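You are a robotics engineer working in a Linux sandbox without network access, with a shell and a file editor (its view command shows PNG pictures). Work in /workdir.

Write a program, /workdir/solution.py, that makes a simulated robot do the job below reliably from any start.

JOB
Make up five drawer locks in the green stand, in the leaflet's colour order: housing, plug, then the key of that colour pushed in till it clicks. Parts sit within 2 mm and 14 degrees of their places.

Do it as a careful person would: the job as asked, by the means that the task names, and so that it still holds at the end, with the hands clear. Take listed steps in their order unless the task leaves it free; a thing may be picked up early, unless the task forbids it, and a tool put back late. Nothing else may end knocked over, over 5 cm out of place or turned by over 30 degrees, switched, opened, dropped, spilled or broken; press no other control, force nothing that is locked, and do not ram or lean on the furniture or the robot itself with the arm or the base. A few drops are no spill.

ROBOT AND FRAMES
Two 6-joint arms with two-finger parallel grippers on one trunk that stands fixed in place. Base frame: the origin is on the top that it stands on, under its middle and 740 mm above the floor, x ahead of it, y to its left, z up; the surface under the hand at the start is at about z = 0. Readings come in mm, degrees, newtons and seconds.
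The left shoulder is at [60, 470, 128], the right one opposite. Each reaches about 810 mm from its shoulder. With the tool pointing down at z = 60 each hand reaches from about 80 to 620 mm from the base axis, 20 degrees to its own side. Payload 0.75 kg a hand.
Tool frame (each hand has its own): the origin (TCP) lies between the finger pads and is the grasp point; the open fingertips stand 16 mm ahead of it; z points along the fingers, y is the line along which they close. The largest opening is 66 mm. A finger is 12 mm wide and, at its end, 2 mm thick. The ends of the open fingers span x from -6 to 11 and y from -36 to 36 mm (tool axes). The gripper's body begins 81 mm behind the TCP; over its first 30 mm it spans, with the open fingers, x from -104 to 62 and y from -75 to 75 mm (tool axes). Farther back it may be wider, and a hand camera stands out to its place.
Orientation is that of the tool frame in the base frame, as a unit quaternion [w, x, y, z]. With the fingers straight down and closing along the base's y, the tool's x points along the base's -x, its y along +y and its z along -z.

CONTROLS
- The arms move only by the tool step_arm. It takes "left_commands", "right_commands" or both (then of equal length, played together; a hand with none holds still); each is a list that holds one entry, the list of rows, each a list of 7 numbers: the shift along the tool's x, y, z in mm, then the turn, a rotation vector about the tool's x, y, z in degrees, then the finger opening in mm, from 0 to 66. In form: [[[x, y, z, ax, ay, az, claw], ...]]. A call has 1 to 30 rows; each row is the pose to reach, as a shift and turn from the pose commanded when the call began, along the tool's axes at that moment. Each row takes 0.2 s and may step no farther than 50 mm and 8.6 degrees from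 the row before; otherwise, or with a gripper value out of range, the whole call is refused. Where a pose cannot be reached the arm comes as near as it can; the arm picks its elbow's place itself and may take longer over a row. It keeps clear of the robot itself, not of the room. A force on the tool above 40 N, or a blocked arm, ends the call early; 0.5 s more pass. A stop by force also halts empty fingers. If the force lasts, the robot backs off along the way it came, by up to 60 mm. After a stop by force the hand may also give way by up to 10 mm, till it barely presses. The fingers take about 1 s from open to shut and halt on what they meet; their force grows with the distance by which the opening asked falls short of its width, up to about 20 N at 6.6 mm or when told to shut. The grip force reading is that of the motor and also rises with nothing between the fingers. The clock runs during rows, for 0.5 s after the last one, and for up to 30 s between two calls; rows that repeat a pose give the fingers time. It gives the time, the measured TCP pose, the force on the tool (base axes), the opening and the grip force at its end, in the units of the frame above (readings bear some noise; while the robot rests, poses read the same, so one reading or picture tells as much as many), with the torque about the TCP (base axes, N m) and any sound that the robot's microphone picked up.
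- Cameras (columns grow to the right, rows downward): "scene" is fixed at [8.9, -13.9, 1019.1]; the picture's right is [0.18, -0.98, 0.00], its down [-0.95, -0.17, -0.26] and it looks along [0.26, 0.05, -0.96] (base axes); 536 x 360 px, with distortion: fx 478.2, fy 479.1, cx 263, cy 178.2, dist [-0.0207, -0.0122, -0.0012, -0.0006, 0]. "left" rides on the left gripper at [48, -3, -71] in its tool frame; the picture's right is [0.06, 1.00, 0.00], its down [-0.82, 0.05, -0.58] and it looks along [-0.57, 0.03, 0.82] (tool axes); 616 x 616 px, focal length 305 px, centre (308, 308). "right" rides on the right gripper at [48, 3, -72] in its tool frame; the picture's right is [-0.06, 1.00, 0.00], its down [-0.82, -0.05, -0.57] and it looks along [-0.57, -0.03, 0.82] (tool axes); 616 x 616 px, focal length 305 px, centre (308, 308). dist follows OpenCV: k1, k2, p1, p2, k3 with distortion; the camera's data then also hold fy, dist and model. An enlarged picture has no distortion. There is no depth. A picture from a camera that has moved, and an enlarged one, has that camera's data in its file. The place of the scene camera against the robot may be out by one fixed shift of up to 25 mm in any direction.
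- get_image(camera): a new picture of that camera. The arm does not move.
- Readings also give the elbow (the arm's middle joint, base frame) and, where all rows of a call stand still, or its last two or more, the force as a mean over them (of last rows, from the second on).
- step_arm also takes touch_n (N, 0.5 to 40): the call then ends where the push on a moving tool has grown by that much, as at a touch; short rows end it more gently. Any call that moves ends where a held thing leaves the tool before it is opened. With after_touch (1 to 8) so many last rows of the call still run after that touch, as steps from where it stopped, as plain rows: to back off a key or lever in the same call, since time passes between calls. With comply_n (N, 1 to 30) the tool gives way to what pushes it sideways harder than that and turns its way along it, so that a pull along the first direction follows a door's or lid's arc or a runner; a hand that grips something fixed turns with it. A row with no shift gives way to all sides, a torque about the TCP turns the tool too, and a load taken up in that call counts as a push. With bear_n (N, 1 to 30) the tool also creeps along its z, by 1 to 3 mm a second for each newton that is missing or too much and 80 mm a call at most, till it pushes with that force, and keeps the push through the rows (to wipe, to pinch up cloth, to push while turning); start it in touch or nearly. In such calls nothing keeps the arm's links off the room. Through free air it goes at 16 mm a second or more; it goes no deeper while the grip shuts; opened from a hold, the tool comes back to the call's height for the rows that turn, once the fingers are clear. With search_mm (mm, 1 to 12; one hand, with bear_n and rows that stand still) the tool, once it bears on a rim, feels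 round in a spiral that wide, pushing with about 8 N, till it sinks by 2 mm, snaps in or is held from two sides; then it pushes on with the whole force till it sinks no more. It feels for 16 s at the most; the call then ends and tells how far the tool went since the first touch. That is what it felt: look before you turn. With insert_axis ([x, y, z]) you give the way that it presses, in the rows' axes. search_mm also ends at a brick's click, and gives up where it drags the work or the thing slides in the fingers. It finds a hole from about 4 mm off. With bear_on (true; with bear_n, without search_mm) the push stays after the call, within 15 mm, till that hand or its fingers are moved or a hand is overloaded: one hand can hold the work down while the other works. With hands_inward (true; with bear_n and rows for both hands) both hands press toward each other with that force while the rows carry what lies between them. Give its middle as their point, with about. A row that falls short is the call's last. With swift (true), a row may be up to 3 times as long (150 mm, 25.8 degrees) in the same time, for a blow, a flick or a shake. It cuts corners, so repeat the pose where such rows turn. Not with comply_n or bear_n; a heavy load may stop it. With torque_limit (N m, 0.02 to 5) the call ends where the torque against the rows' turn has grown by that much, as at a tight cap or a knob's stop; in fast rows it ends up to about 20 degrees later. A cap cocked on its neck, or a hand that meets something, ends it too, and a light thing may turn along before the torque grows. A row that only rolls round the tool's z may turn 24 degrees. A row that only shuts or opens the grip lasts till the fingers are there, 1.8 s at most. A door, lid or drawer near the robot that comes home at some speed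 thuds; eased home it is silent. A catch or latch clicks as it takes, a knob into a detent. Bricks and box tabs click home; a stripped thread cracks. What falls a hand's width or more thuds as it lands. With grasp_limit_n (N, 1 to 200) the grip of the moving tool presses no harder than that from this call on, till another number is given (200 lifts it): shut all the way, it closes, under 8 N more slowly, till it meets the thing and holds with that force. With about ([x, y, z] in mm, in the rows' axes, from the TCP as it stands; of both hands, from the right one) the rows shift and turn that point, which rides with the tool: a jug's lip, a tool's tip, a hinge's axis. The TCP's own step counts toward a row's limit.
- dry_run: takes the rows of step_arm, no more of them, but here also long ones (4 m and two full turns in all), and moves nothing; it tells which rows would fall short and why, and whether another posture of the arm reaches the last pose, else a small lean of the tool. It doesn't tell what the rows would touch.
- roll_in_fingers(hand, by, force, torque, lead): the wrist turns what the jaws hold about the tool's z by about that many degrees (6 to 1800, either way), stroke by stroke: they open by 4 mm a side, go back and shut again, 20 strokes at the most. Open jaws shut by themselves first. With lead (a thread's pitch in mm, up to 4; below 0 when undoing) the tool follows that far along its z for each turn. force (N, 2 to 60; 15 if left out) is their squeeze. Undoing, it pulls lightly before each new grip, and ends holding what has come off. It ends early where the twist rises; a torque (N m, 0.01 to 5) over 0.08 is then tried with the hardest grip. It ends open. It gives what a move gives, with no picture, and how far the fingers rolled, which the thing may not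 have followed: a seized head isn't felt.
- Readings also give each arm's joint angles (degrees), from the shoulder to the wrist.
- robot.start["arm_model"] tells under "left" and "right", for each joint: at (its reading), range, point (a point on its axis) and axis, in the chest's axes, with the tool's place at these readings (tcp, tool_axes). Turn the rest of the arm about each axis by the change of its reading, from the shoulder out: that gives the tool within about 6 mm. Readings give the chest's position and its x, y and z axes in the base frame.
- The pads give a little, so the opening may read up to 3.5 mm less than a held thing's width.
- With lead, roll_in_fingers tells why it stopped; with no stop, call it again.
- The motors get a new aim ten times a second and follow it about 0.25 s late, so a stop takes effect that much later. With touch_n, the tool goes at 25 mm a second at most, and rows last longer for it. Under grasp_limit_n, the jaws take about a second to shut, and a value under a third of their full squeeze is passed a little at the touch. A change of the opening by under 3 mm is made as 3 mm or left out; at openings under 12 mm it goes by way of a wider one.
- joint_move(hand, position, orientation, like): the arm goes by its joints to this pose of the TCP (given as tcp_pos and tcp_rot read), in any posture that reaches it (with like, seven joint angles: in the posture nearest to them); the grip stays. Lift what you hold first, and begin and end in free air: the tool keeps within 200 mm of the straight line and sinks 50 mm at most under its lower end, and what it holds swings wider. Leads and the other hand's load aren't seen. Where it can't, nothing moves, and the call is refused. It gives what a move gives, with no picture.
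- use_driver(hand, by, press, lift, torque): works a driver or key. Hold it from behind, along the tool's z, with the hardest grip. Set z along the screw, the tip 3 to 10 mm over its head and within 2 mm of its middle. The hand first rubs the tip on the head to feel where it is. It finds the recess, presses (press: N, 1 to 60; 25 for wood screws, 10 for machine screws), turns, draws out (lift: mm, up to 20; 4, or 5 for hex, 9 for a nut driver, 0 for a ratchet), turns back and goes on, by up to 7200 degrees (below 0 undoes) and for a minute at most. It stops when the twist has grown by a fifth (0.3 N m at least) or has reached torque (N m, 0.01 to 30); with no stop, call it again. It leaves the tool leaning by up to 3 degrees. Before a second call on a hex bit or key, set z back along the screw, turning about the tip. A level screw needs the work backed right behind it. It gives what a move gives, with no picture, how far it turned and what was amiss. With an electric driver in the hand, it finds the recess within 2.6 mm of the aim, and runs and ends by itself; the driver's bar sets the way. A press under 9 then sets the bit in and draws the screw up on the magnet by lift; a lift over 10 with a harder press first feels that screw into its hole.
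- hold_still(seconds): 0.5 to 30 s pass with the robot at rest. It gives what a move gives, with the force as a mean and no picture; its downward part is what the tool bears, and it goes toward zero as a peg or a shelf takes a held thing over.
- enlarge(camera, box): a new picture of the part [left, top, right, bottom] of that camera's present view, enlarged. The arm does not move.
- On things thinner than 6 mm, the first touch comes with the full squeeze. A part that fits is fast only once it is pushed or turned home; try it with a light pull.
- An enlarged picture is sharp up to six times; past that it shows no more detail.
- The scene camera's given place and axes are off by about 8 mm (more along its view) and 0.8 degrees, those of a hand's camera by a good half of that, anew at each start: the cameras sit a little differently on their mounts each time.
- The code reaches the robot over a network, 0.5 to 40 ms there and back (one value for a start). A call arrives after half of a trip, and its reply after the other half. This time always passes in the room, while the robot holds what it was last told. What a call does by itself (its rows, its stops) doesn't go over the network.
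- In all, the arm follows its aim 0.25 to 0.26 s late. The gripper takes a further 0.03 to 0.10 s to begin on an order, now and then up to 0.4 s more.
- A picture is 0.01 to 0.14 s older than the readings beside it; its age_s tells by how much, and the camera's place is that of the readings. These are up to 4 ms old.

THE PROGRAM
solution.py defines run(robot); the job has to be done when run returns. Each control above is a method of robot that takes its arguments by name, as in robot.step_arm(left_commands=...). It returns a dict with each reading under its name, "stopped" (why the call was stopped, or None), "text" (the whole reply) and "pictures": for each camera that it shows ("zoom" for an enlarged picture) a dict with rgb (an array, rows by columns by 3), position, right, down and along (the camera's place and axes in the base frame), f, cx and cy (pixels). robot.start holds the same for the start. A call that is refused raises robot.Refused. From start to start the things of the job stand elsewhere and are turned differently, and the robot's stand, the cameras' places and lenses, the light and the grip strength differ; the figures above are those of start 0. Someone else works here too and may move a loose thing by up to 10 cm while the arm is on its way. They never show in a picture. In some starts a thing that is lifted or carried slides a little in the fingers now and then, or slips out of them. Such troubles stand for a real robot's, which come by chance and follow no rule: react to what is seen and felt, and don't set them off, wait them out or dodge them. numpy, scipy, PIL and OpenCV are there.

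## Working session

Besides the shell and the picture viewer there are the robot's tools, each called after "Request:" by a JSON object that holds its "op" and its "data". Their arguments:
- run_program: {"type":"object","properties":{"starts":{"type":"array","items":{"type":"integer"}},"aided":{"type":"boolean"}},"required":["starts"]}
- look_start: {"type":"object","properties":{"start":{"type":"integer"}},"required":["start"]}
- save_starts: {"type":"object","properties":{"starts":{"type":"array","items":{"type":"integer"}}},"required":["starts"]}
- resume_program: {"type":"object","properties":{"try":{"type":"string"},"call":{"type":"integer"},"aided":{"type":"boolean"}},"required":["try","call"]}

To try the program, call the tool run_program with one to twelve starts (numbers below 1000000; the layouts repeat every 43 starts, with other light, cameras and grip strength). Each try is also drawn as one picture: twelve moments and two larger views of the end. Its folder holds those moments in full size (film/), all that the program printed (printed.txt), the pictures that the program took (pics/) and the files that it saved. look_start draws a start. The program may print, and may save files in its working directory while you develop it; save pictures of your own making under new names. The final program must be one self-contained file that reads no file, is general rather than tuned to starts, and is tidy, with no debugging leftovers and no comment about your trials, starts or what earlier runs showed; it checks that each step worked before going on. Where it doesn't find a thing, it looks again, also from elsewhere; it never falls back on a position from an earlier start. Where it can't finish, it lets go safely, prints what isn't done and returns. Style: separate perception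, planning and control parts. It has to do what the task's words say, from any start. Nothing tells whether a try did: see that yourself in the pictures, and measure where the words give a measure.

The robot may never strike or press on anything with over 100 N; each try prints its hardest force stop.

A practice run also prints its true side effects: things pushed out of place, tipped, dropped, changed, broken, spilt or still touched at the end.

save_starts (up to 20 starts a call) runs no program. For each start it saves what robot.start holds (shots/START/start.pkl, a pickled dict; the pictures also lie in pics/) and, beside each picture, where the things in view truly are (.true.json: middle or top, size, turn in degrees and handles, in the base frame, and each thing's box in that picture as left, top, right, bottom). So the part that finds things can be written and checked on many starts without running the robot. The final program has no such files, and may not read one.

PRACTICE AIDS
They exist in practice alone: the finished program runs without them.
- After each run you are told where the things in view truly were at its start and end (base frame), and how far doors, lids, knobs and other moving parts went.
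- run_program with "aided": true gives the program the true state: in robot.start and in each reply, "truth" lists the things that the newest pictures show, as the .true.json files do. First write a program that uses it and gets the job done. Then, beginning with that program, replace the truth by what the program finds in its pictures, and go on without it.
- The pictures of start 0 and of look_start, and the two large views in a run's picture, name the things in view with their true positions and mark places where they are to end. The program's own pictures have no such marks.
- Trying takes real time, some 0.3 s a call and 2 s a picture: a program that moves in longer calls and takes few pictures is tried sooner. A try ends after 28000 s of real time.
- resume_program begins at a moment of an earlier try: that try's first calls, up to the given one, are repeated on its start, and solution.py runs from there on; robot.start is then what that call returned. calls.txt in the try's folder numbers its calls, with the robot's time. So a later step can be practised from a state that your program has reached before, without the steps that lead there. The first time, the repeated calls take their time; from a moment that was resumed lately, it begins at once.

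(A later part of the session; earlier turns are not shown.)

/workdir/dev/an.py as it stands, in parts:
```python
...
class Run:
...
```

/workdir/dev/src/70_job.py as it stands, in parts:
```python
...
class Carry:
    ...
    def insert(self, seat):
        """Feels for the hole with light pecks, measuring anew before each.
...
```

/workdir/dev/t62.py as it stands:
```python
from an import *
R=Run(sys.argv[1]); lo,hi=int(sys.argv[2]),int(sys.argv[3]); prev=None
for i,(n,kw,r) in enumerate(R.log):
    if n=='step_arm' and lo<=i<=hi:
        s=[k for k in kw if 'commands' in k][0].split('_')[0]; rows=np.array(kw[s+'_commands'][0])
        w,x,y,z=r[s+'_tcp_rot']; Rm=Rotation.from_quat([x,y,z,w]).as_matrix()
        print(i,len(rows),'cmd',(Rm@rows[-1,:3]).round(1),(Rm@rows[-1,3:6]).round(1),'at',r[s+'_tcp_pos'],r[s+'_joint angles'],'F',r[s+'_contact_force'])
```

```bash
cd /workdir && export OMP_NUM_THREADS=1 OPENBLAS_NUM_THREADS=1 && python3 dev/t62.py runs/038_start461 770 790 | cut -c1-200;  python3 dev/t62.py runs/038_start461 1016 1066 | cut -c1-200; python3 - <<'E'
import sys; sys.path.insert(0,'dev')
from an import *
R=Run('runs/038_start461')
for i in (777,783,1030):
    for j in (i,i+1):
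        if R.log[j][0]=='step_arm': print(j,R.log[j][2]['text'][:500]); break
E
```

```text
771 2 cmd [-3.1  4.5 -9.9] [-2.7 -1.8 -1.2] at [139.4, 359.0, 47.5] [73.2, -28.0, 0.0, 154.8, -14.6, 60.7, 21.8] F [2.7, -2.5, 0.8]
772 2 cmd [ -0.5   2.  -11.1] [1.3 0.3 0. ] at [138.8, 360.0, 37.2] [73.4, -25.3, 0.0, 155.6, -15.1, 58.3, 22.8] F [0.7, -1.0, 2.8]
774 2 cmd [ 0.2  0.4 -8.3] [0.6 0.1 0.2] at [139.1, 359.7, 34.6] [73.4, -24.7, 0.0, 155.9, -15.3, 57.4, 22.9] F [0.3, -0.2, 2.3]
776 2 cmd [-0.1  0.6 -5.7] [0.7 0.1 0.2] at [138.8, 360.7, 34.2] [73.4, -24.7, 0.0, 156.1, -15.3, 57.4, 23.0] F [0.3, -1.3, 2.1]
778 2 cmd [ 0.2 -0.3 -5.4] [0.4 0.1 0.2] at [138.7, 360.8, 34.1] [73.4, -24.7, 0.0, 156.1, -15.3, 57.4, 23.0] F [1.6, -1.5, 1.7]
780 2 cmd [ 0.3 -0.5 -5.3] [0.3 0.  0.2] at [138.7, 360.5, 33.4] [73.4, -24.6, 0.0, 156.2, -15.3, 57.0, 23.0] F [-0.6, -0.8, 3.1]
782 2 cmd [ 0.3 -0.1 -4.5] [0.4 0.  0.2] at [138.7, 360.7, 33.2] [73.4, -24.6, 0.0, 156.2, -15.3, 57.0, 23.0] F [-0.4, -0.2, 2.8]
784 2 cmd [ 0.3 -0.3 -4.4] [0.4 0.  0.2] at [138.7, 360.8, 33.2] [73.4, -24.6, 0.0, 156.3, -15.3, 57.0, 23.0] F [-0.6, -0.1, 0.8]
786 2 cmd [ 0.3 -0.4 -4.4] [0.4 0.  0.2] at [138.7, 360.9, 33.1] [73.4, -24.6, 0.0, 156.3, -15.3, 57.0, 23.0] F [-0.5, 0.1, 1.9]
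788 3 cmd [ 0.8 -4.7 17.9] [-0.6 -0.   0.2] at [138.7, 360.6, 47.0] [73.3, -26.8, 0.0, 154.4, -14.5, 61.6, 21.6] F [-0.1, 0.1, -3.8]
789 2 cmd [-0.  -0.2 28.3] [-0.1  0.  -0.1] at [138.5, 361.7, 74.7] [73.3, -31.7, 0.0, 151.0, -13.6, 69.6, 19.3] F [1.0, -0.2, -3.0]
1017 2 cmd [ 1.7 -0.  -3.7] [ 0.  -0.4 -0.3] at [139.3, 358.5, 23.0] [72.6, -20.4, 0.0, 156.0, -15.1, 54.6, 22.0] F [0.2, -0.5, 2.4]
1019 2 cmd [ 0.5 -0.5 -4. ] [-0.2 -0.1 -0. ] at [139.9, 358.6, 19.2] [72.8, -19.4, 0.0, 156.3, -15.7, 53.3, 23.2] F [0.2, -0.4, 3.0]
1021 2 cmd [-0.1 -0.3 -2.7] [-0.1 -0.   0.2] at [139.5, 358.4, 17.7] [72.9, -19.1, 0.0, 156.4, -15.7, 53.0, 23.2] F [0.1, -0.6, 3.4]
1023 2 cmd [ 0.1 -0.1 -1.2] [-0. -0.  0.] at [139.4, 358.6, 17.6] [72.9, -19.1, 0.0, 156.5, -15.7, 53.0, 23.2] F [0.8, 0.1, 3.5]
1025 2 cmd [ 0.2 -0.3 -1.1] [-0.1 -0.1 -0. ] at [139.4, 358.7, 17.5] [72.9, -19.1, 0.0, 156.5, -15.7, 53.0, 23.2] F [-0.2, -0.1, 2.7]
1027 2 cmd [ 0.2 -0.4 -1.1] [-0.1 -0.1 -0. ] at [139.3, 358.9, 17.4] [72.9, -19.0, 0.0, 156.5, -15.7, 53.0, 23.2] F [0.7, -0.9, 2.2]
1029 2 cmd [ 0.3 -0.6 -1.1] [-0.2 -0.1 -0. ] at [139.3, 359.2, 17.7] [72.9, -19.0, 0.0, 156.5, -15.7, 53.0, 23.2] F [0.1, -0.6, 2.5]
1031 2 cmd [ 0.2 -0.8 -1.3] [-0.3 -0.1 -0. ] at [139.2, 359.3, 17.6] [72.9, -19.0, 0.0, 156.6, -15.7, 53.0, 23.2] F [0.5, 0.0, 1.9]
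1033 2 cmd [ 0.3 -0.9 -1.2] [-0.3 -0.1 -0. ] at [139.2, 359.4, 17.5] [72.9, -19.0, 0.0, 156.6, -15.8, 53.0, 23.3] F [0.0, -0.7, 3.7]
1035 2 cmd [ 0.2 -1.  -1.2] [-0.3 -0.1 -0. ] at [139.2, 359.4, 17.5] [72.9, -19.0, 0.0, 156.6, -15.8, 52.9, 23.3] F [0.2, -0.9, 5.4]
1037 2 cmd [ 0.2 -1.  -1.2] [-0.3 -0.1 -0. ] at [139.2, 359.4, 17.5] [73.0, -19.0, 0.0, 156.6, -15.8, 52.9, 23.3] F [0.5, -0.9, 6.0]
1039 2 cmd [ 0.2 -1.  -1.2] [-0.3 -0.1 -0. ] at [139.2, 359.4, 17.5] [73.0, -19.0, 0.0, 156.6, -15.8, 52.9, 23.3] F [0.0, -0.4, 5.9]
1041 2 cmd [ 0.2 -1.  -1.2] [-0.3 -0.1 -0. ] at [139.2, 359.4, 17.5] [73.0, -19.0, 0.0, 156.6, -15.8, 52.9, 23.3] F [-0.2, -0.6, 6.5]
1043 2 cmd [ 0.2 -1.  -1.2] [-0.3 -0.1 -0. ] at [139.1, 359.3, 17.5] [73.0, -19.0, 0.0, 156.6, -15.8, 52.9, 23.3] F [0.6, -0.2, 4.7]
1045 2 cmd [-1.1  4.1 17.6] [1.8 0.5 0.1] at [137.5, 365.6, 21.6] [73.0, -20.1, 0.0, 156.5, -15.3, 55.6, 22.4] F [0.4, 0.3, -4.4]
1046 2 cmd [  8.8 -23.6  14.6] [-6.7 -1.4  0.7] at [145.9, 340.3, 33.6] [71.8, -22.1, 0.0, 153.9, -14.8, 53.8, 21.9] F [-0.1, 0.5, -2.1]
1048 2 cmd [-5.7 22.8 -0.1] [ 4.5  0.9 -0.8] at [141.2, 357.2, 34.5] [72.3, -23.6, 0.0, 155.1, -14.8, 57.3, 21.1] F [1.9, -4.3, -1.1]
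1050 2 cmd [0.3 0.2 0.1] [ 0.  -0.1  0.2] at [141.2, 357.9, 34.2] [72.3, -23.7, 0.0, 155.3, -14.9, 57.3, 21.0] F [1.8, -4.8, -0.8]
1052 2 cmd [ 0.4 -0.1 -5. ] [ 0.5  0.  -0.1] at [141.4, 358.3, 31.0] [72.2, -22.5, 0.0, 155.4, -15.1, 56.6, 21.0] F [-0.5, -0.8, 3.5]
1054 2 cmd [ 0.2  0.3 -3.7] [ 0.4  0.  -0. ] at [141.6, 358.0, 27.7] [72.1, -21.8, 0.0, 155.7, -15.3, 55.5, 21.3] F [0.2, -1.0, 3.7]
1056 2 cmd [ 0.2 -0.4 -2.8] [-0. -0. -0.] at [142.8, 358.1, 24.7] [71.8, -21.0, 0.0, 156.0, -15.7, 54.5, 21.6] F [1.0, -0.5, 2.5]
1058 2 cmd [-3.9 -0.8 -3.8] [-0.2  1.   0.8] at [141.5, 358.1, 22.0] [72.0, -20.2, 0.0, 156.1, -15.5, 53.9, 22.2] F [0.6, 2.2, 14.1]
1061 3 cmd [ 0. -0.  0.] [-0.  0. -0.] at [141.8, 358.7, 23.1] [71.9, -20.5, 0.0, 156.0, -15.3, 54.3, 21.9] F [-1.8, 2.0, 27.9]
1062 5 cmd [-0.8 -2.3 29.4] [-0.7 -0.2 -0.5] at [137.1, 360.3, 34.8] [72.5, -23.8, 0.0, 155.2, -13.8, 58.4, 20.8] F [-0.2, -0.6, 1.8]
1063 3 cmd [ 0.5 -2.8 17.1] [-0.8 -0.2 -0.1] at [137.3, 361.0, 48.4] [72.6, -26.7, 0.0, 153.8, -13.4, 62.6, 20.0] F [-0.2, -0.1, -4.7]
1064 2 cmd [-0.1  0.1 28.2] [-0.  -0.  -0.1] at [136.2, 361.4, 76.5] [72.9, -31.3, 0.0, 150.4, -12.6, 70.5, 18.3] F [0.6, 1.0, -3.7]
1066 12 cmd [-61.4   1.8 153.1] [-13.3  11.   64. ] at [71.7, 402.3, 221.4] [53.4, -57.0, 0.0, 132.1, 9.3, 107.4, 59.3] F [-1.0, -0.5, -3.9]
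778 time_s: 396.2
left_tcp_pos: [138.7, 360.8, 34.1]
left_tcp_rot: [0.029, 0.492, 0.861, 0.127]
left_contact_force: [1.6, -1.5, 1.7]
left_moment: [0.17, 0.05, 0.06]
left_grip_width: 23.6
left_finger_force: 0.0
left_joint angles: [73.4, -24.7, 0.0, 156.1, -15.3, 57.4, 23.0]
left_elbow: [39.8, 538.1, 425.1]
left hand out of reach, approached as far as the arm can: row 1 (row 1: the arm would meet the robot's body; short by 6.0 mm and 0.0 degrees)
right_tcp_pos: [270.3, -482.4, 241.5]
right_tcp_rot: [0
784 time_s: 398.4
left_tcp_pos: [138.7, 360.8, 33.2]
left_tcp_rot: [0.029, 0.494, 0.86, 0.126]
left_contact_force: [-0.6, -0.1, 0.8]
left_moment: [0.04, 0.03, 0.02]
left_grip_width: 23.6
left_finger_force: 0.1
left_joint angles: [73.4, -24.6, 0.0, 156.3, -15.3, 57.0, 23.0]
left_elbow: [40.0, 538.0, 426.1]
left hand out of reach, approached as far as the arm can: row 1 (row 1: the arm would meet the robot's body; short by 4.0 mm and 0.0 degrees)
right_tcp_pos: [270.3, -482.4, 241.5]
right_tcp_rot: [0
1031 time_s: 489.5
left_tcp_pos: [139.2, 359.3, 17.6]
left_tcp_rot: [0.015, 0.498, 0.857, 0.134]
left_contact_force: [0.5, 0.0, 1.9]
left_moment: [0.14, 0.04, 0.03]
left_grip_width: 23.3
left_finger_force: 0.0
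left_joint angles: [72.9, -19.0, 0.0, 156.6, -15.7, 53.0, 23.2]
left_elbow: [47.9, 510.0, 431.1]
right_tcp_pos: [270.3, -482.4, 241.5]
right_tcp_rot: [0.023, 0.005, 1.0, -0.006]
right_contact_force: [0.9, 0.5, 0.4]
right_moment: [-0.02, 0.01, 0.0]
right_grip_width: 65.3
right_finger_force: 0.0
```

View /workdir/view/m1.png

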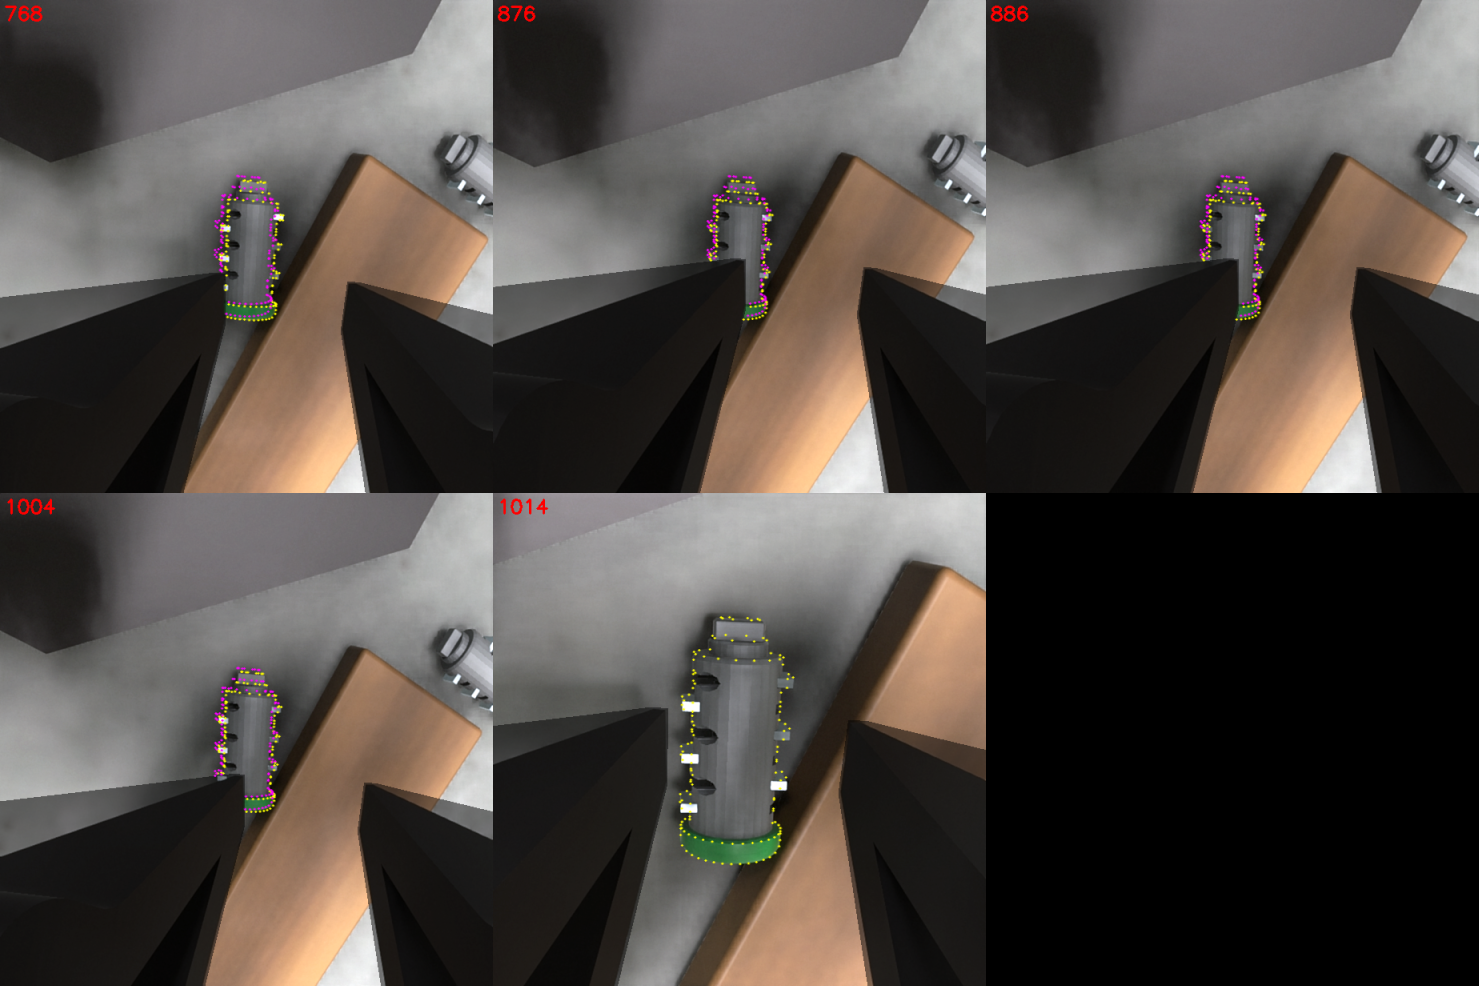

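```bash
cd /workdir && export OMP_NUM_THREADS=1 OPENBLAS_NUM_THREADS=1 && python3 dev/tl.py runs/038_start461 1066 1420 2>&1 | cut -c1-260 | head -20; cat dev/src/45_plan.py
```

```text
1143 SURVEY 10 parts 3 boards 
1144 c431 t516 PICK plug l cinf (146.9 358.8 8.4) lean6 S69 saw[pg57/2 pw50/86] 
1161 c433 t533 PICK plug l cinf (147.7 359.1 9.8) lean5 DRAG l c-91 lean35(-25.0 -37.4) S73 saw[pg56/2] 
1173 c435 t540 PICK plug l cinf (148.2 359.1 8.0) lean4 DRAG l c-114 lean35(-25.0 -37.4) press(0.1 -0.0 -0.3)11N dr(-6.6 -9.3 0.6)1N dr(-10.9 -19.2 -1.3)1N dr(-17.3 -29.0 -2.9)1N dr(-24.6 -38.7 -3.3)2N 
1203 c451 t559 PICK plug l c136 (123.6 320.4 8.0) lean30 S78 saw[pg53/45] 
1215 c453 t564 PICK plug l cinf (147.8 358.6 7.4) lean3 DRAG l c-95 lean35(-25.0 -37.4) S72 saw[pg60/1] 
1228 c455 t569 PICK plug l cinf (147.3 358.8 7.6) lean3 DRAG l c-120 lean35(-25.0 -37.4) press(-0.2 0.1 -0.5)16N dr(-6.1 -7.7 0.4)2N dr(-11.4 -19.7 -1.9)2N dr(-18.5 -29.3 -3.5)1N dr(-25.4 -37.4 -4.9)1N 
1258 c471 t589 PICK plug l c137 (121.9 321.4 7.6) lean31 S81 saw[pg44/42] 
1269 c473 t593 PICK plug l cinf (144.5 356.6 7.4) lean2 DRAG l c-93 lean35(-25.0 -37.4) S68 saw[pg49/0] 
1282 c475 t599 PICK plug l cinf (144.4 356.8 7.7) lean3 DRAG l c-113 lean35(-25.0 -37.4) press(-0.1 0.4 -0.6)15N dr(-6.9 -8.1 0.7)-0N dr(-11.3 -18.5 -1.0)1N dr(-18.3 -28.5 -2.6)1N dr(-25.3 -38.4 -3.9)1N 
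1314 c492 t619 PICK plug l c137 (119.1 318.4 7.7) lean31 S84 saw[pg43/45] 
1324 c494 t623 PICK plug l c667 (143.0 356.7 7.5) lean19 S71 saw[pg37/2 p-33/76] 
1338 c496 t629 PICK plug l c313 (141.0 355.9 8.6) lean43 S58 saw[pg36/2] 
1356 c498 t637 PICK plug l c392 (143.0 356.5 7.7) lean40 2nd39(-0.1 -0.0 0.8) g(-0.4 -0.0 0.1) H59(0.8 0.6 0.1 -10.9 -0.9 -9.3) REST(110.0 140.0 33.0) c108 H56 down(1.7 -1.1 0.3) 


# ---------------------------------------------------------------- planning: grasps, places and routes

HOVER, PULL = 40.0, 45.0
# What it costs to set a part down and take it anew, and to lay it aside however it may come to lie.
REGRASP_COST, ASIDE_COST = 50.0, 330.0
# Degrees by which a route may draw the shoulder back and the elbow up, half way along.
ARCHES = ((0, 0), (3, 2), (6, 4), (12, 0), (10, 8), (20, 0), (16, 14), (30, -10), (30, 10), (45, -10))


def grasps_of(kind):
    """Poses of the tool in a part's frame: the fingers close across its axis and may lean about that line."""
    grasps, spins = [], about(EZ, np.arange(0, 360.0, 180 if kind is KEY else 15))
    for depth, leans in kind.holds.items():
        R = spins[:, None] @ DOWN @ about(EY, np.union1d(leans, np.negative(leans)))
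        grasps.append(Pose(-depth * EZ, R) * Pose(-PADS))
    return Pose.join(grasps)


def clear_of_floor(opening, tools, floor):
    """How far tools must rise for their fingertips to clear a floor."""
    tips = np.vstack([finger_points(FINGER_CORNERS[:4], opening, side) for side in (1, -1)])
    return np.maximum(floor + 1.2 - tools(tips)[..., 2].min(-1), 0)


def hold_costs(arm, opening, tools, floor, solids, most_rise):
    """What it costs an arm to have its tool at each of these poses round a part; infinite where it can't be done."""
    lean, roll = slant(-tools.R[..., 2]), np.abs(tools.R[..., 2, 1])
    costs = np.where((lean < 59) & (roll < 0.3), 0.2 * lean + 3 * (lean / 40) ** 4 + 40 * roll, np.inf)
    usable = np.isfinite(costs)
    tools = tools[usable]
    rise = clear_of_floor(opening, tools, floor)
    tools = tools.shifted(rise[:, None] * EZ)
    codes = np.round(np.c_[tools.p, 50 * tools.R.reshape(-1, 9)] + 0.123) @ np.exp(np.arange(12))
    _, first, same = np.unique(codes, return_index=True, return_inverse=True)
    tools = tools[first]
    q = arm.chain.reach(tools)
    extra = arm.chain.strain(q) + 0.3 * arm.chain.strain(arm.chain.reach(tools.shifted(EZ * (HOVER + 5))))
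    extra += np.where(rise[first] < most_rise, rise[first], np.inf)
    reached = np.isfinite(extra)
    gaps = arm_clearance(arm.chain, q[reached], hand_spheres(opening), solids, 8.0, table=-3.0)
    extra[reached] += np.where(gaps > -2, 45 * (1 - gaps / 8.0) ** 2 + 80 * np.maximum(0.8 - gaps, 0), np.inf)
    folded = np.isfinite(extra) & (q[:, 2] > FOLDED)
    gaps = arm_clearance(arm.chain, q[folded] - arm.offset, hand_spheres(WIDE), [arm.berth], 20.0, table=-50.0)
    extra[folded] += np.where(gaps > -12, 40 * (1 - gaps / 20.0) ** 2, np.inf)
    costs[usable] += extra[same]
    return costs


def squared_up(pose, across):
    """A round part's pose, rolled about its own axis till its y is as near as can be to a direction."""
    return pose * upright(0, 0, 0, angle_about(EZ, EY, pose.R.T @ across))


def free_spots(solids, count=26):
    """Places on the table, spread over its middle, with room round them; and that room."""
    spots = level_grid(np.arange(100, 431, 10.0), np.arange(-260, 301, 10.0))
    column = spots[:, None] + np.array([5.0, 30.0, 60.0])[:, None] * EZ
    room = clearance(column, np.zeros(3), solids, 75)
    liking, chosen = np.where(room > 33, room - 0.12 * np.abs(spots[:, 1]) - 0.05 * np.abs(spots[:, 0] - 230), -np.inf), []
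    while len(chosen) < count and np.isfinite(liking.max()):
        chosen.append(liking.argmax())
        liking[np.linalg.norm(spots - spots[chosen[-1]], axis=1) < 55] = -np.inf
    return spots[chosen], room[chosen]


class Plan:
    """The cheapest way of one part to its seat: directly, or set down and taken anew on the way."""

    def __init__(self, world, arms, part, lock):
        self.world, self.arms, self.part, self.kind = world, arms, part, part.kind
        self.solids = world.solids(without=part)
        self.grasps = grasps_of(self.kind)
        self.seats = world.stand * lock.seat(self.kind) * upright(0, 0, 0, np.array([0.0, 180.0]))
        self.to_seat = np.array([self.seat_costs(arm, self.grasps).min(0) for arm in arms])
        self.rests = self.onward = self.to_rest = None

    def seat_costs(self, arm, grasps):
        """Costs of each grasp at the seat.

        One is dear if the camera would look along the part and miss its tip, or square at a key's face and miss its lean.
        """
        tools = self.seats[:, None] * grasps
        lean, sight = slant(-tools.R[..., 2]), slant(unit(grasps(arm.eye.pose.p) - grasps(PADS)))
        costs = hold_costs(arm, self.kind.opening, tools, self.kind.rim(self.seats[0]), self.solids, 10.0)
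        costs += 45 * np.exp(-(sight / 14) ** 2)
        if self.kind is KEY:
            return costs + 80 * np.exp(-((sight - 90) / 17) ** 2)
        return costs + np.where(lean < 37, 0.4 * lean, np.inf) + 6 * np.abs(tools.R[..., 1] @ self.world.stand.R[:, 1])

    def can_seat(self, arm, held):
        return np.isfinite(self.seat_costs(arm, Pose.join([held.inv()]))).any()

    def table_costs(self, arm, tools, floor=0.0):
        """Costs of tool poses round the part where it rests on a floor."""
        return hold_costs(arm, self.kind.opening, tools, floor, self.solids, 7.0 if self.kind is KEY else 4.0)

    def weigh_rests(self):
        """Finds poses on the table at which the part could wait, and what the way on from each would cost."""
        shapes = [] if self.kind is KEY else self.kind.rests["standing"][:1]
        if self.kind is KEY or not self.part.standing:
            shapes += [self.kind.rests["lying"][0] * upright(0, 0, 0, roll) for roll in (0, 180)]
        spots, room = free_spots(self.solids)
        places = Pose(spots[:, None], about(EZ, np.arange(0, 360.0, 30)))
        self.rests = Pose.join([places * shape for shape in shapes])
        toll = REGRASP_COST + np.tile(np.repeat(0.4 * (75 - room), 12), len(shapes)) + 0.2 * slant(self.rests.R[..., 2])
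        table = np.stack([self.table_costs(arm, self.rests[:, None] * self.grasps) for arm in self.arms], 1)
        seatable = ((self.rests.R[:, 2, 2] > 0.9) | (self.kind is KEY))[:, None, None]
        self.to_rest = np.full(self.to_seat.shape, np.inf)
        for _ in range(3):
            exits = np.where(seatable, np.minimum(self.to_seat, self.to_rest), self.to_rest)
            self.onward = toll + (table + exits).min((1, 2), initial=np.inf)
            self.to_rest = (table + self.onward[:, None, None]).min(0, initial=np.inf)

    def hidden_share(self, arm, tools):
        """How much of the part other things hide from a hand's camera, hovering over each of these poses."""
        marks = self.part.pose(np.outer([0] if self.part.standing else [0, 0.5, 1], self.kind.tip))[:, None]
        eyes, steps = tools.shifted(HOVER * EZ)(arm.eye.pose.p).reshape(-1, 1, 1, 3), np.arange(12.0, 70, 8)
        rays = marks + steps[:, None] * unit(eyes - marks)
        solids = self.world.solids(self.part, filled=False)
        gaps = clearance(rays.reshape(-1, len(steps), 3), np.full(len(steps), 3.0), solids, 1.0)
        return (gaps < 0).reshape(*tools.p.shape[:-1], -1).mean(-1)

    def leanings(self, tools, near=None, loyalty=0.0, shunned=()):
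        """Each arm's costs for a poor view from over these poses, for turns that have failed, and for leaving its posture."""
        def likeness(R, spread):
            return np.exp(-(np.linalg.norm(tools.R - R, axis=(-2, -1)) / spread) ** 2)

        costs = [75 * self.hidden_share(arm, tools) - loyalty * (arm is near) * likeness(arm.pose.R, 0.25) for arm in self.arms]
        return np.array(costs) + 25 * sum(likeness(R, 0.6) for R in shunned)

    def pick(self, *wishes):
        """Cost, arm and tool pose of the best grasp."""
        pose = self.part.pose
        if self.kind is not KEY and abs(pose.R[2, 2]) < 0.5:
            pose = squared_up(pose, np.cross(EZ, pose.R[:, 2]))
        aside = np.array([0.0, -2.7, 2.7])[:, None]
        tools, floor = pose * self.grasps * Pose(aside[..., None] * EX), pose(self.kind.hull())[:, 2].min()
        floor = floor if floor > 3 else 0.0
        costs = np.array([self.table_costs(arm, tools, floor) for arm in self.arms])
        costs += 4 * np.abs(aside) + self.leanings(tools, *wishes)
        to_seat = (self.to_seat if self.part.standing or self.kind is KEY else self.to_seat + np.inf)[:, None]
        if self.rests is None and (costs + to_seat).min() > costs.min() + REGRASP_COST:
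            self.weigh_rests()
        costs += to_seat if self.rests is None else np.minimum(to_seat, self.to_rest[:, None]).clip(max=ASIDE_COST)
        k, *best = np.unravel_index(costs.argmin(), costs.shape)
        tool = tools[tuple(best)]
        return costs.min(), self.arms[k], tool.shifted(EZ * clear_of_floor(self.kind.opening, tool, floor))

    def drag(self, *wishes):
        """Cost, arm, tool pose and pull for sliding the part to more room, with the shut fingertips pressed on it."""
        kind, pose = self.kind, self.part.pose
        hull, pulls = pose(kind.hull()), PULL * ring(1, 0, 16)[:, :3]
        ways = hull + (np.linspace(0, 1, 7)[:, None, None] * pulls).reshape(-1, 1, 3)
        gaps = clearance(ways, np.zeros(len(hull)), self.solids, 30.0).reshape(7, -1)
        inward = pulls @ unit(self.world.stand.p - pose.p) / PULL
        gains = np.where(gaps.min(0) > min(gaps[0, 0], 2) - 1, gaps[-1] - gaps[0] + 3 * inward, -np.inf)
        best = np.argsort(-gains)[:5]
        shares = np.array([0.0] if self.part.standing else [0.22, 0.55, 0.85] if kind is KEY else [0.5, 0.25, 0.75])
        spots = pose(np.outer(shares, kind.tip)) + (hull[:, 2].max() - max(pose.p[2], pose(kind.tip)[2])) * EZ
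        leans = np.array([0.0, 20, -20, 35, -35, 50, -50])
        R = about(EZ, np.arange(0, 360.0, 15))[:, None] @ DOWN @ about(EY, leans)
        tools = Pose(spots[:, None, None], R) * Pose(np.outer(4.9 * np.sign(leans), EX) - FINGERTIP)
        steps = (np.linspace(0, 1, 3)[:, None, None] * pulls[best])[:, :, None, None, None]
        costs = np.array([hold_costs(arm, 0.0, tools.shifted(steps), 0.0, self.solids, 4.0).max(0) for arm in self.arms])
        costs += self.leanings(tools, *wishes)[:, None] + 20 * np.arange(len(shares))[:, None, None]
        costs -= 4 * gains[best, None, None, None]
        k, pull, *tool = np.unravel_index(costs.argmin(), costs.shape)
        return costs.min(), self.arms[k], tools[tuple(tool)], pulls[best[pull]]

    def stand_off(self, tool):
        """A small level shift that keeps the open fingers farther from what stands near while they go down or up."""
        shifts = np.vstack([0 * EX, 2.5 * ring(1, 0, 8)[:, :3]])
        spheres = hand_spheres(self.kind.opening)
        gaps = clearance(tool.shifted(shifts + 3 * EZ)(spheres[:, :3]), spheres[:, 3], self.solids, 4.0)
        return shifts[np.argmax(gaps - 0.2 * np.linalg.norm(shifts, axis=1) - 0.15 * np.abs(shifts @ tool.R[:, 1]))]

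    def place(self, arm, held):
        """For a part held thus in the tool frame: its goal, whether that is its seat, and the held pose to use."""
        costs = self.seat_costs(arm, Pose.join([held.inv()]))[:, 0]
        options = [(costs.min(), self.seats[costs.argmin()], True, held)]
        if self.rests is None and costs.min() > REGRASP_COST + 15:
            self.weigh_rests()
        if self.rests is not None and len(self.rests):
            level = held if self.kind is KEY else squared_up(held, EY)
            standing = self.rests.R[:, 2, 2] > 0.9
            for chosen, pose in ((standing, held), (~standing, level)):
                if chosen.any():
                    rests = self.rests[chosen]
                    costs = self.table_costs(arm, rests * pose.inv()) + np.minimum(self.onward[chosen], 1e3)
                    options.append((costs.min(), rests[costs.argmin()], False, pose))
        return min(options, key=lambda option: option[0])


def vantage(arms, target, distance, solids, yaw=0.0, side=None, above=25.0):
    """Arm and joint angles from which a hand camera has a point in the clear band over its fingers.

    The line of sight is as near as can be to straight down, or to the direction side; the hand's yaw near the one given.
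    """
    wanted = -EZ if side is None else unit(side)
    leans = level_grid(*[np.array([-40, -28, -18, -9, 0, 9, 18, 28, 40.0])] * 2)
    yaws = np.arange(-180, 180.0, 20)
    costs = (0.7 * np.linalg.norm(leans, axis=1)[:, None] + 0.2 * np.abs(yaws)).ravel()
    options = []
    for arm in arms:
        sight = arm.eye.pose.R @ about(EX, above) @ EZ
        aimed = Rotation.align_vectors([wanted, about(EZ, yaw) @ EY], [sight, EY], [1e3, 1])[0].as_matrix()
        R = (turn(leans)[:, None] @ about(wanted, yaws) @ aimed).reshape(-1, 3, 3)
        q = arm.chain.reach(Pose(target, R) * Pose(-arm.eye.pose.p - distance * sight))
        total = costs + 0.5 * arm.chain.strain(q)
        best = [k for k in np.argsort(total)[:300] if np.isfinite(total[k])]
        free = arm_clearance(arm.chain, q[best], hand_spheres(WIDE), solids, 30.0) > 25
        options += [(total[k], arm, q[k]) for k in np.array(best, int)[free][:1]]
    return min(options, key=lambda option: option[0])[1:] if options else (None, None)


def route(chain, start, end, spheres, solids):
    """Joint angles along a way between two postures, arched up and outward as little as keeps it clear."""
    t = np.linspace(0, 1, 41)[:, None]
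    best = -np.inf, None
    for outward, (back, up) in product((0, 6, 12, 20), ARCHES):
        path = start + t * (end - start) + np.sin(np.pi * t).clip(0) ** 0.6 * [-outward, -back, -up, 0, back + up, 0]
        path[1:-1] = np.clip(path[1:-1], chain.low + 4 + 8 * np.eye(6)[2], chain.high - 4)
        gaps = arm_clearance(chain, path, spheres, solids, 25.0)
        gone = np.r_[0, np.linalg.norm(np.diff(chain.pose(path).p, axis=0), axis=1).cumsum()]
        spare = (gaps - np.minimum(22, np.minimum(gaps[0] + 0.2 * gone, gaps[-1] + 0.2 * (gone[-1] - gone)))).min()
        if spare > best[0]:
            best = spare, path
        if spare > -2:
            break
    best[0] > -2 or note(tight=best[0], start=start, end=end)  #DBG
    return best[1]
```

```bash
cd /workdir && export OMP_NUM_THREADS=1 OPENBLAS_NUM_THREADS=1 && for d in runs/02[5-9]_start* runs/03*_start*; do [ -d $d ] && python3 dev/tl.py $d 2>/dev/null | grep -A2 "press(" | cut -c1-250 | sed "s|^|${d#runs/} |" ; done | grep -v '^[0-9_a-z]* --' | awk '{print}' | cut -c1-240 | head -40; sed -n 1,237p dev/src/60_scout.py | grep -n "surveys\|def " 
```

```text
027_start24 1813 c766 t1033 PICK key l cinf (476.2 -158.2 3.6) lean1 DRAG r c-142 lean20(-37.4 25.0) press(0.6 1.0 0.3)9N dr(-8.1 6.4 0.4)-1N dr(-17.5 10.9 0.3)1N dr(-28.5 18.0 0.1)-0N dr(-34.8 24.5 0.0)2N 
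027_start24 1847 c784 t1055 PICK key r c150 (441.4 -133.7 3.6) lean1 saw[kr72/6] 
027_start24 1860 c786 t1059 PICK key r c145 (446.7 -134.7 2.0) lean5 2nd59(0.1 0.0 1.3) g(-0.5 -0.1 0.6) H68 REST(164.0 -144.2 3.0) c132 H72 down(-0.2 -0.3 0.1) 
028_start24 1813 c766 t1033 PICK key l cinf (476.2 -158.2 3.6) lean1 DRAG r c-142 lean20(-37.4 25.0) press(0.6 1.0 0.3)9N dr(-8.1 6.4 0.4)-1N dr(-17.5 10.9 0.3)1N dr(-28.5 18.0 0.1)-0N dr(-34.8 24.5 0.0)2N 
028_start24 1847 c784 t1055 PICK key r c150 (441.4 -133.7 3.6) lean1 saw[kr72/6] 
028_start24 1860 c786 t1059 PICK key r c145 (446.7 -134.7 2.0) lean5 2nd59(0.1 0.0 1.3) g(-0.5 -0.1 0.6) H68 REST(164.0 -144.2 3.0) c132 H72 down(-0.2 -0.3 0.1) 
029_start24 1813 c766 t1033 PICK key l cinf (476.2 -158.2 3.6) lean1 DRAG r c-142 lean20(-37.4 25.0) press(0.6 1.0 0.3)9N dr(-8.1 6.4 0.4)-1N dr(-17.5 10.9 0.3)1N dr(-28.5 18.0 0.1)-0N dr(-34.8 24.5 0.0)2N 
029_start24 1847 c784 t1055 PICK key r c150 (441.4 -133.7 3.6) lean1 saw[kr72/6] 
029_start24 1860 c786 t1059 PICK key r c145 (446.7 -134.7 2.0) lean5 2nd59(0.1 0.0 1.3) g(-0.5 -0.1 0.6) H68 REST(164.0 -144.2 3.0) c132 H72 down(-0.2 -0.3 0.1) 
030_start24 1813 c766 t1033 PICK key l cinf (476.2 -158.2 3.6) lean1 DRAG r c-142 lean20(-37.4 25.0) press(0.6 1.0 0.3)9N dr(-8.1 6.4 0.4)-1N dr(-17.5 10.9 0.3)1N dr(-28.5 18.0 0.1)-0N dr(-34.8 24.5 0.0)2N 
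030_start24 1847 c784 t1055 PICK key r c150 (441.4 -133.7 3.6) lean1 saw[kr72/6] 
030_start24 1860 c786 t1059 PICK key r c145 (446.7 -134.7 2.0) lean5 2nd59(0.1 0.0 1.3) g(-0.5 -0.1 0.6) H68 REST(164.0 -144.2 3.0) c132 H72 down(-0.2 -0.3 0.1) 
031_start14 1773 c633 t806 PICK key l cinf (345.5 -185.5 3.7) lean89 DRAG r c-112 lean0(37.4 25.0) press(0.7 -0.6 -3.4)11N dr(6.0 5.8 -0.3)8N dr(15.5 12.9 -0.6)7N dr(26.0 18.6 -0.9)6N dr(37.2 21.6 -3.2)3N 
031_start14 1807 c651 t827 PICK key r c173 (382.7 -163.9 3.7) lean2 S91 saw[kg47/31] 
031_start14 1820 c653 t832 PICK key r c334 (371.1 -192.9 2.6) lean32 S70 saw[kg77/1] 
032_start29 1526 c628 t760 PICK key l cinf (314.6 -108.0 47.3) lean87 DRAG r c-94 lean0(-44.1 8.8) press(0.8 0.2 -1.2)14N dr(-8.5 1.9 0.3)0N dr(-24.5 5.5 -0.4)1N dr(-32.3 5.3 -2.2)-2N dr(-44.5 8.8 -3.5)-2N 
032_start29 1560 c646 t781 PICK key r c137 (270.1 -99.2 47.3) lean3 saw[kr62/47] 
032_start29 1569 c648 t788 PICK key r c199 (284.7 -94.4 2.6) lean32 S72 saw[kr72/2] 
033_start56 1497 c575 t755 PICK key l cinf (392.3 -384.9 7.7) lean87 DRAG r c-84 lean0(8.8 44.1) press(1.2 -0.0 4.8)15N dr(5.6 7.1 2.5)12N dr(4.5 27.2 0.5)-0N dr(8.9 32.3 -1.2)1N dr(10.4 45.2 -2.1)0N 
033_start56 1527 c591 t774 PICK key l cinf (402.7 -339.6 7.7) lean87 saw[kb76/46] 
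033_start56 1538 c593 t776 PICK key r c134 (402.5 -385.7 1.5) lean55 S88 saw[kb65/5 p-33/52] 
034_start56 1497 c575 t755 PICK key l cinf (392.3 -384.9 7.7) lean87 DRAG r c-84 lean0(8.8 44.1) press(1.2 -0.0 4.8)15N dr(5.6 7.1 2.5)12N dr(4.5 27.2 0.5)-0N dr(8.9 32.3 -1.2)1N dr(10.4 45.2 -2.1)0N 
034_start56 1527 c591 t774 PICK key l cinf (402.7 -339.6 7.7) lean87 saw[kb76/46] 
034_start56 1538 c593 t776 PICK key r c134 (402.5 -385.7 1.5) lean55 S88 saw[kb65/5 p-33/52] 
035_start56 1497 c575 t755 PICK key l cinf (392.3 -384.9 7.7) lean87 DRAG r c-84 lean0(8.8 44.1) press(1.2 -0.0 4.8)15N dr(5.6 7.1 2.5)12N dr(4.5 27.2 0.5)-0N dr(8.9 32.3 -1.2)1N dr(10.4 45.2 -2.1)0N 
035_start56 1527 c591 t774 PICK key l cinf (402.7 -339.6 7.7) lean87 saw[kb76/46] 
035_start56 1538 c593 t776 PICK key r c134 (402.5 -385.7 1.5) lean55 S88 saw[kb65/5 p-33/52] 
036_start439 1552 c642 t815 PICK key l cinf (297.5 -131.5 10.8) lean88 DRAG r c-64 lean0(-25.0 37.4) press(1.0 1.1 2.3)14N dr(-4.7 10.5 -1.2)3N dr(-13.8 19.7 -4.1)0N dr(-16.0 30.0 -4.8)1N dr(-25.1 38.6 -5.5)1N 
036_start439 1584 c659 t835 PICK key l cinf (272.3 -92.9 10.8) lean88 saw[kr63/39] 
036_start439 1594 c661 t836 PICK key r c171 (295.9 -122.6 2.1) lean5 S67 saw[kr72/0] 
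038_start461 1173 c435 t540 PICK plug l cinf (148.2 359.1 8.0) lean4 DRAG l c-114 lean35(-25.0 -37.4) press(0.1 -0.0 -0.3)11N dr(-6.6 -9.3 0.6)1N dr(-10.9 -19.2 -1.3)1N dr(-17.3 -29.0 -2.9)1N dr(-24.6 -38.7 -3.3)2N 
038_start461 1203 c451 t559 PICK plug l c136 (123.6 320.4 8.0) lean30 S78 saw[pg53/45] 
038_start461 1215 c453 t564 PICK plug l cinf (147.8 358.6 7.4) lean3 DRAG l c-95 lean35(-25.0 -37.4) S72 saw[pg60/1] 
038_start461 1228 c455 t569 PICK plug l cinf (147.3 358.8 7.6) lean3 DRAG l c-120 lean35(-25.0 -37.4) press(-0.2 0.1 -0.5)16N dr(-6.1 -7.7 0.4)2N dr(-11.4 -19.7 -1.9)2N dr(-18.5 -29.3 -3.5)1N dr(-25.4 -37.4 -4.9)1N 
038_start461 1258 c471 t589 PICK plug l c137 (121.9 321.4 7.6) lean31 S81 saw[pg44/42] 
038_start461 1269 c473 t593 PICK plug l cinf (144.5 356.6 7.4) lean2 DRAG l c-93 lean35(-25.0 -37.4) S68 saw[pg49/0] 
038_start461 1282 c475 t599 PICK plug l cinf (144.4 356.8 7.7) lean3 DRAG l c-113 lean35(-25.0 -37.4) press(-0.1 0.4 -0.6)15N dr(-6.9 -8.1 0.7)-0N dr(-11.3 -18.5 -1.0)1N dr(-18.3 -28.5 -2.6)1N dr(-25.3 -38.4 -3.9)1N 
038_start461 1314 c492 t619 PICK plug l c137 (119.1 318.4 7.7) lean31 S84 saw[pg43/45] 
038_start461 1324 c494 t623 PICK plug l c667 (143.0 356.7 7.5) lean19 S71 saw[pg37/2 p-33/76] 
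15:    def __init__(self, robot):
19:        self.stand, self.stand_lost, self.surveys = None, False, 0
21:    def park(self, arm):
26:    def use(self, arm):
33:    def view_from(self, target, distance, arms=None, **options):
41:    def aim(self, arm, target, distance, yaw, inward, ahead):
54:    def measure_eye(self, arm):
70:    def calibrate(self):
104:    def study_leaflet(self):
120:    def scan(self, places, **options):
132:    def take_stock(self, views):
149:    def survey(self):
151:        shift, yaw = [((0, 0), 0), ((60, 90), 25), ((-50, -90), -25)][self.surveys % 3]
152:        self.surveys += 1
160:    def look_under(self):
165:    def look_round(self, point):
169:    def see_stand(self, view):
177:    def find_stand_again(self):
189:    def inspect(self, arm, part):
195:        def near(parts):
198:        def refitted(pose, model, slack, solid):
215:    def judge(self, view, lock, kind):
231:    def check(self, lock, kind):
```

```bash
cd /workdir && cat dev/mkreplay.py dev/x_replay.py; cat dev/build.py; sed -n 128,237p dev/src/60_scout.py
```

```text
"""practice only: python3 dev/mkreplay.py RUN NCALLS -> solution.py that feeds the logged replies of RUN to the program, then goes on live"""
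import sys,subprocess
run,n=sys.argv[1],int(sys.argv[2])
subprocess.check_call(['python3','dev/build.py']+sys.argv[3:])
open('solution.py','a').write('''

class _Replay:
    def __init__(s, robot):
        import sys; sys.path.insert(0, '/workdir/dev'); import lg
        s._lg, s._r, s.Refused = lg, robot, robot.Refused
        s._log = [e for e in lg.load('/workdir/runs/%s') if e[0] != 'note'][:%d + 1]
        globals()['_REPLAYING'] = s._log
        s.start = s._full(s._log.pop(0)[2])
    def _full(s, r):
        return {**r, 'pictures': {c: s._lg.rgb(p) for c, p in r['pictures'].items()}}
    def __getattr__(s, name):
        def call(**kw):
            if not s._log: return getattr(s._r, name)(**kw)
            n, k, r = s._log.pop(0)
            assert n == name, ('replay diverged', len(s._log), n, name)
            if 'refused' in r: raise s.Refused(r['refused'])
            return s._full(r)
        return call
_run2 = run
def run(robot): _run2(_Replay(robot))
''' % (run,n))
import sys,glob,re
final='--final' in sys.argv
extra=[a for a in sys.argv[1:] if a.endswith('.py')]
src=''.join(open(f).read() for f in sorted(glob.glob('dev/src/*.py')))
for f in extra: src+='\n'+open(f).read()
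if final: src=''.join(l for l in src.splitlines(True) if not l.rstrip().endswith('#DBG'))
else: src+=open('dev/logwrap.py').read()
src=re.sub(r'\n+(# -{20})',r'\n\n\n\1',src)
src=re.sub(r'\n{4,}','\n\n\n',src)
open('solution.py','w').write(src.rstrip()+'\n')
compile(src,'solution.py','exec')
                note(tile=len(views))  #DBG
                views[-1].hide(self.world.leaflet(sheet))
        return views

    def take_stock(self, views):
        """Brings the loose parts up to date from some views; one that they should show and don't is doubted."""
        world = self.world
        found, unseen = merged(find_parts(views, world, [part for part in world.parts if not part.lock]), world.parts)
        for part in unseen:
            if not part.lock and any(view.shows(view.project(part.middle), 50) for view in views):
                part.support = min(part.support, DOUBTFUL_SUPPORT)
        world.parts = sort_out(found + unseen, world)
        for lock in world.locks:
            keys = [part for part in world.parts if part.kind is KEY and part.colour == lock.colour]
            if KEY not in lock.parts and not any(key.standing or key.lock or key.support > SURE_SUPPORT for key in keys):
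                fallen = find_fallen_key(views, world, lock.colour)
                if fallen:
                    others = [part for part in world.parts if part not in keys and not clash(part, fallen)]
                    world.parts = sort_out(others + [fallen], world)
        note(surveyed=[(p.kind.name, p.colour, p.pose, p.support, 100) for p in world.parts], boards=world.boards, stand=world.stand)  #DBG

    def survey(self):
        """Looks over the whole table for the boards and the loose parts, each time from other places."""
        shift, yaw = [((0, 0), 0), ((60, 90), 25), ((-50, -90), -25)][self.surveys % 3]
        self.surveys += 1
        columns = (370, 30, -310) if self.arms[0] in self.busy else (-310, 30, 370)
        rows = np.linspace(135, self.stand.p[0] + 125, 3)
        views = self.scan([(x + shift[0], y + shift[1]) for k, y in enumerate(columns) for x in rows[::(-1) ** k]], yaw=yaw)
        boards = find_boards(views)
        self.world.boards = boards + [old for old in self.world.boards if not any(new.p[2] == old.p[2] for new in boards)]
        self.take_stock(views)

    def look_under(self):
        """Looks aslant from both sides for parts under the stand and behind it."""
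        ends = self.stand(np.outer([-90, 0, 90], EX))[:, :2]
        self.take_stock(self.scan(ends, side=(0.65, 0, -1)) + self.scan(ends[::-1], side=(-0.65, 0, -1)))

    def look_round(self, point):
        """Looks for the loose parts within a hand's length of a point."""
        self.take_stock(self.scan([(point[0] + 52 * k, point[1] + 40 * (-1) ** k) for k in range(-2, 3)]))

    def see_stand(self, view):
        """The stand's pose as a close view tells it."""
        stand = refit(view, bench_model(self.world.locks), self.stand, 2.5)
        if stand is None:
            self.stand_lost = True
            raise Mishap("the stand isn't clear to see")
        return stand

    def find_stand_again(self):
        """Looks for the stand from farther off, after a close view has failed to show it."""
        for side in (EX, -EX):
            arm = self.view_from(self.stand.p, 290, side=0.3 * side - EZ)
            view = arm and arm.look()
            fit = arm and search_stand(view, self.stand, 110, [lock.index for lock in self.world.locks if not lock.parts])
            if fit and fit.score > 0.5 and fit.count > 120:
                self.stand = self.world.stand = levelled(view, fit.pose, STAND_TOP, fit.pose.p)
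                self.stand_lost = False
                return
        raise Mishap("the stand isn't found")

    def inspect(self, arm, part):
        """Brings the world up to date round a part that a hand hovers over; gives the part as it is now seen."""
        world, view = self.world, arm.look(part.middle, 125)
        if part.lock:
            return self.judge(view, part.lock, part.kind)

        def near(parts):
            return [other for other in parts if np.linalg.norm(other.middle - part.middle) < 65]

        def refitted(pose, model, slack, solid):
            seen = solid.distance(part.middle[None])[0] < 45 and refit(view, model, pose, slack)
            return levelled(view, seen, pose.p[2], part.middle) if seen else pose

        supports = world.supports()
        world.boards = [refitted(board, board_model(board.p[2], 2.0), 4.0, solid) for board, solid in zip(world.boards, supports)]
        world.stand = refitted(self.stand, bench_model(world.locks), 2.5, supports[-1])
        others = [other for other in world.parts if other is not part]
        found, others = merged(near(find_parts([view], world, [part] + near(others))), others)
        world.parts = sort_out(found + others, world, found)
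        same = [new for new in found if new in world.parts and new.kind is part.kind
                and (new.kind is HOUSING or new.colour == part.colour)]
        note(inspected=part.pose, found=[(p.kind.name, p.colour, p.pose, p.support) for p in found])  #DBG
        if not same:
            raise Mishap(f"a {part.kind.name} is no longer where it was seen")
        return min(same, key=lambda new: np.linalg.norm(new.middle - part.middle))

    def judge(self, view, lock, kind):
        """Records whether a lock's part is home, from a view of it; gives the part if it is stuck on its way there."""
        lock.parts[kind] = lock.seat(kind)
        stand = refit(view, bench_model(self.world.locks), self.stand, 2.5) or self.stand
        del lock.parts[kind]
        pose = find_in_lock(view, stand, lock, kind)
        self.world.parts = [part for part in self.world.parts if part.lock is not lock]
        if pose is None:
            raise Mishap(f"the {kind.name} isn't in the {lock.colour} lock")
        if lock.holds(kind, pose):
            lock.parts[kind] = pose
            return None
        self.world.stand = levelled(view, stand, STAND_TOP, stand(pose.p))
        self.world.parts.append(Part(kind, self.world.stand * pose, lock=lock))
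        return self.world.parts[-1]

    def check(self, lock, kind):
        """Goes to look whether a lock's part is home, from a second side if the first doesn't show it."""
        seat = self.stand * lock.seat(kind)
        for side in (EX, -EX):
            arm = self.view_from(seat.p, 165, side=0.6 * side - EZ)
            with suppress(Mishap):
                return arm and self.judge(arm.look(seat.p, 140), lock, kind)cat: dev/x_replay.py: No such file or directory
```

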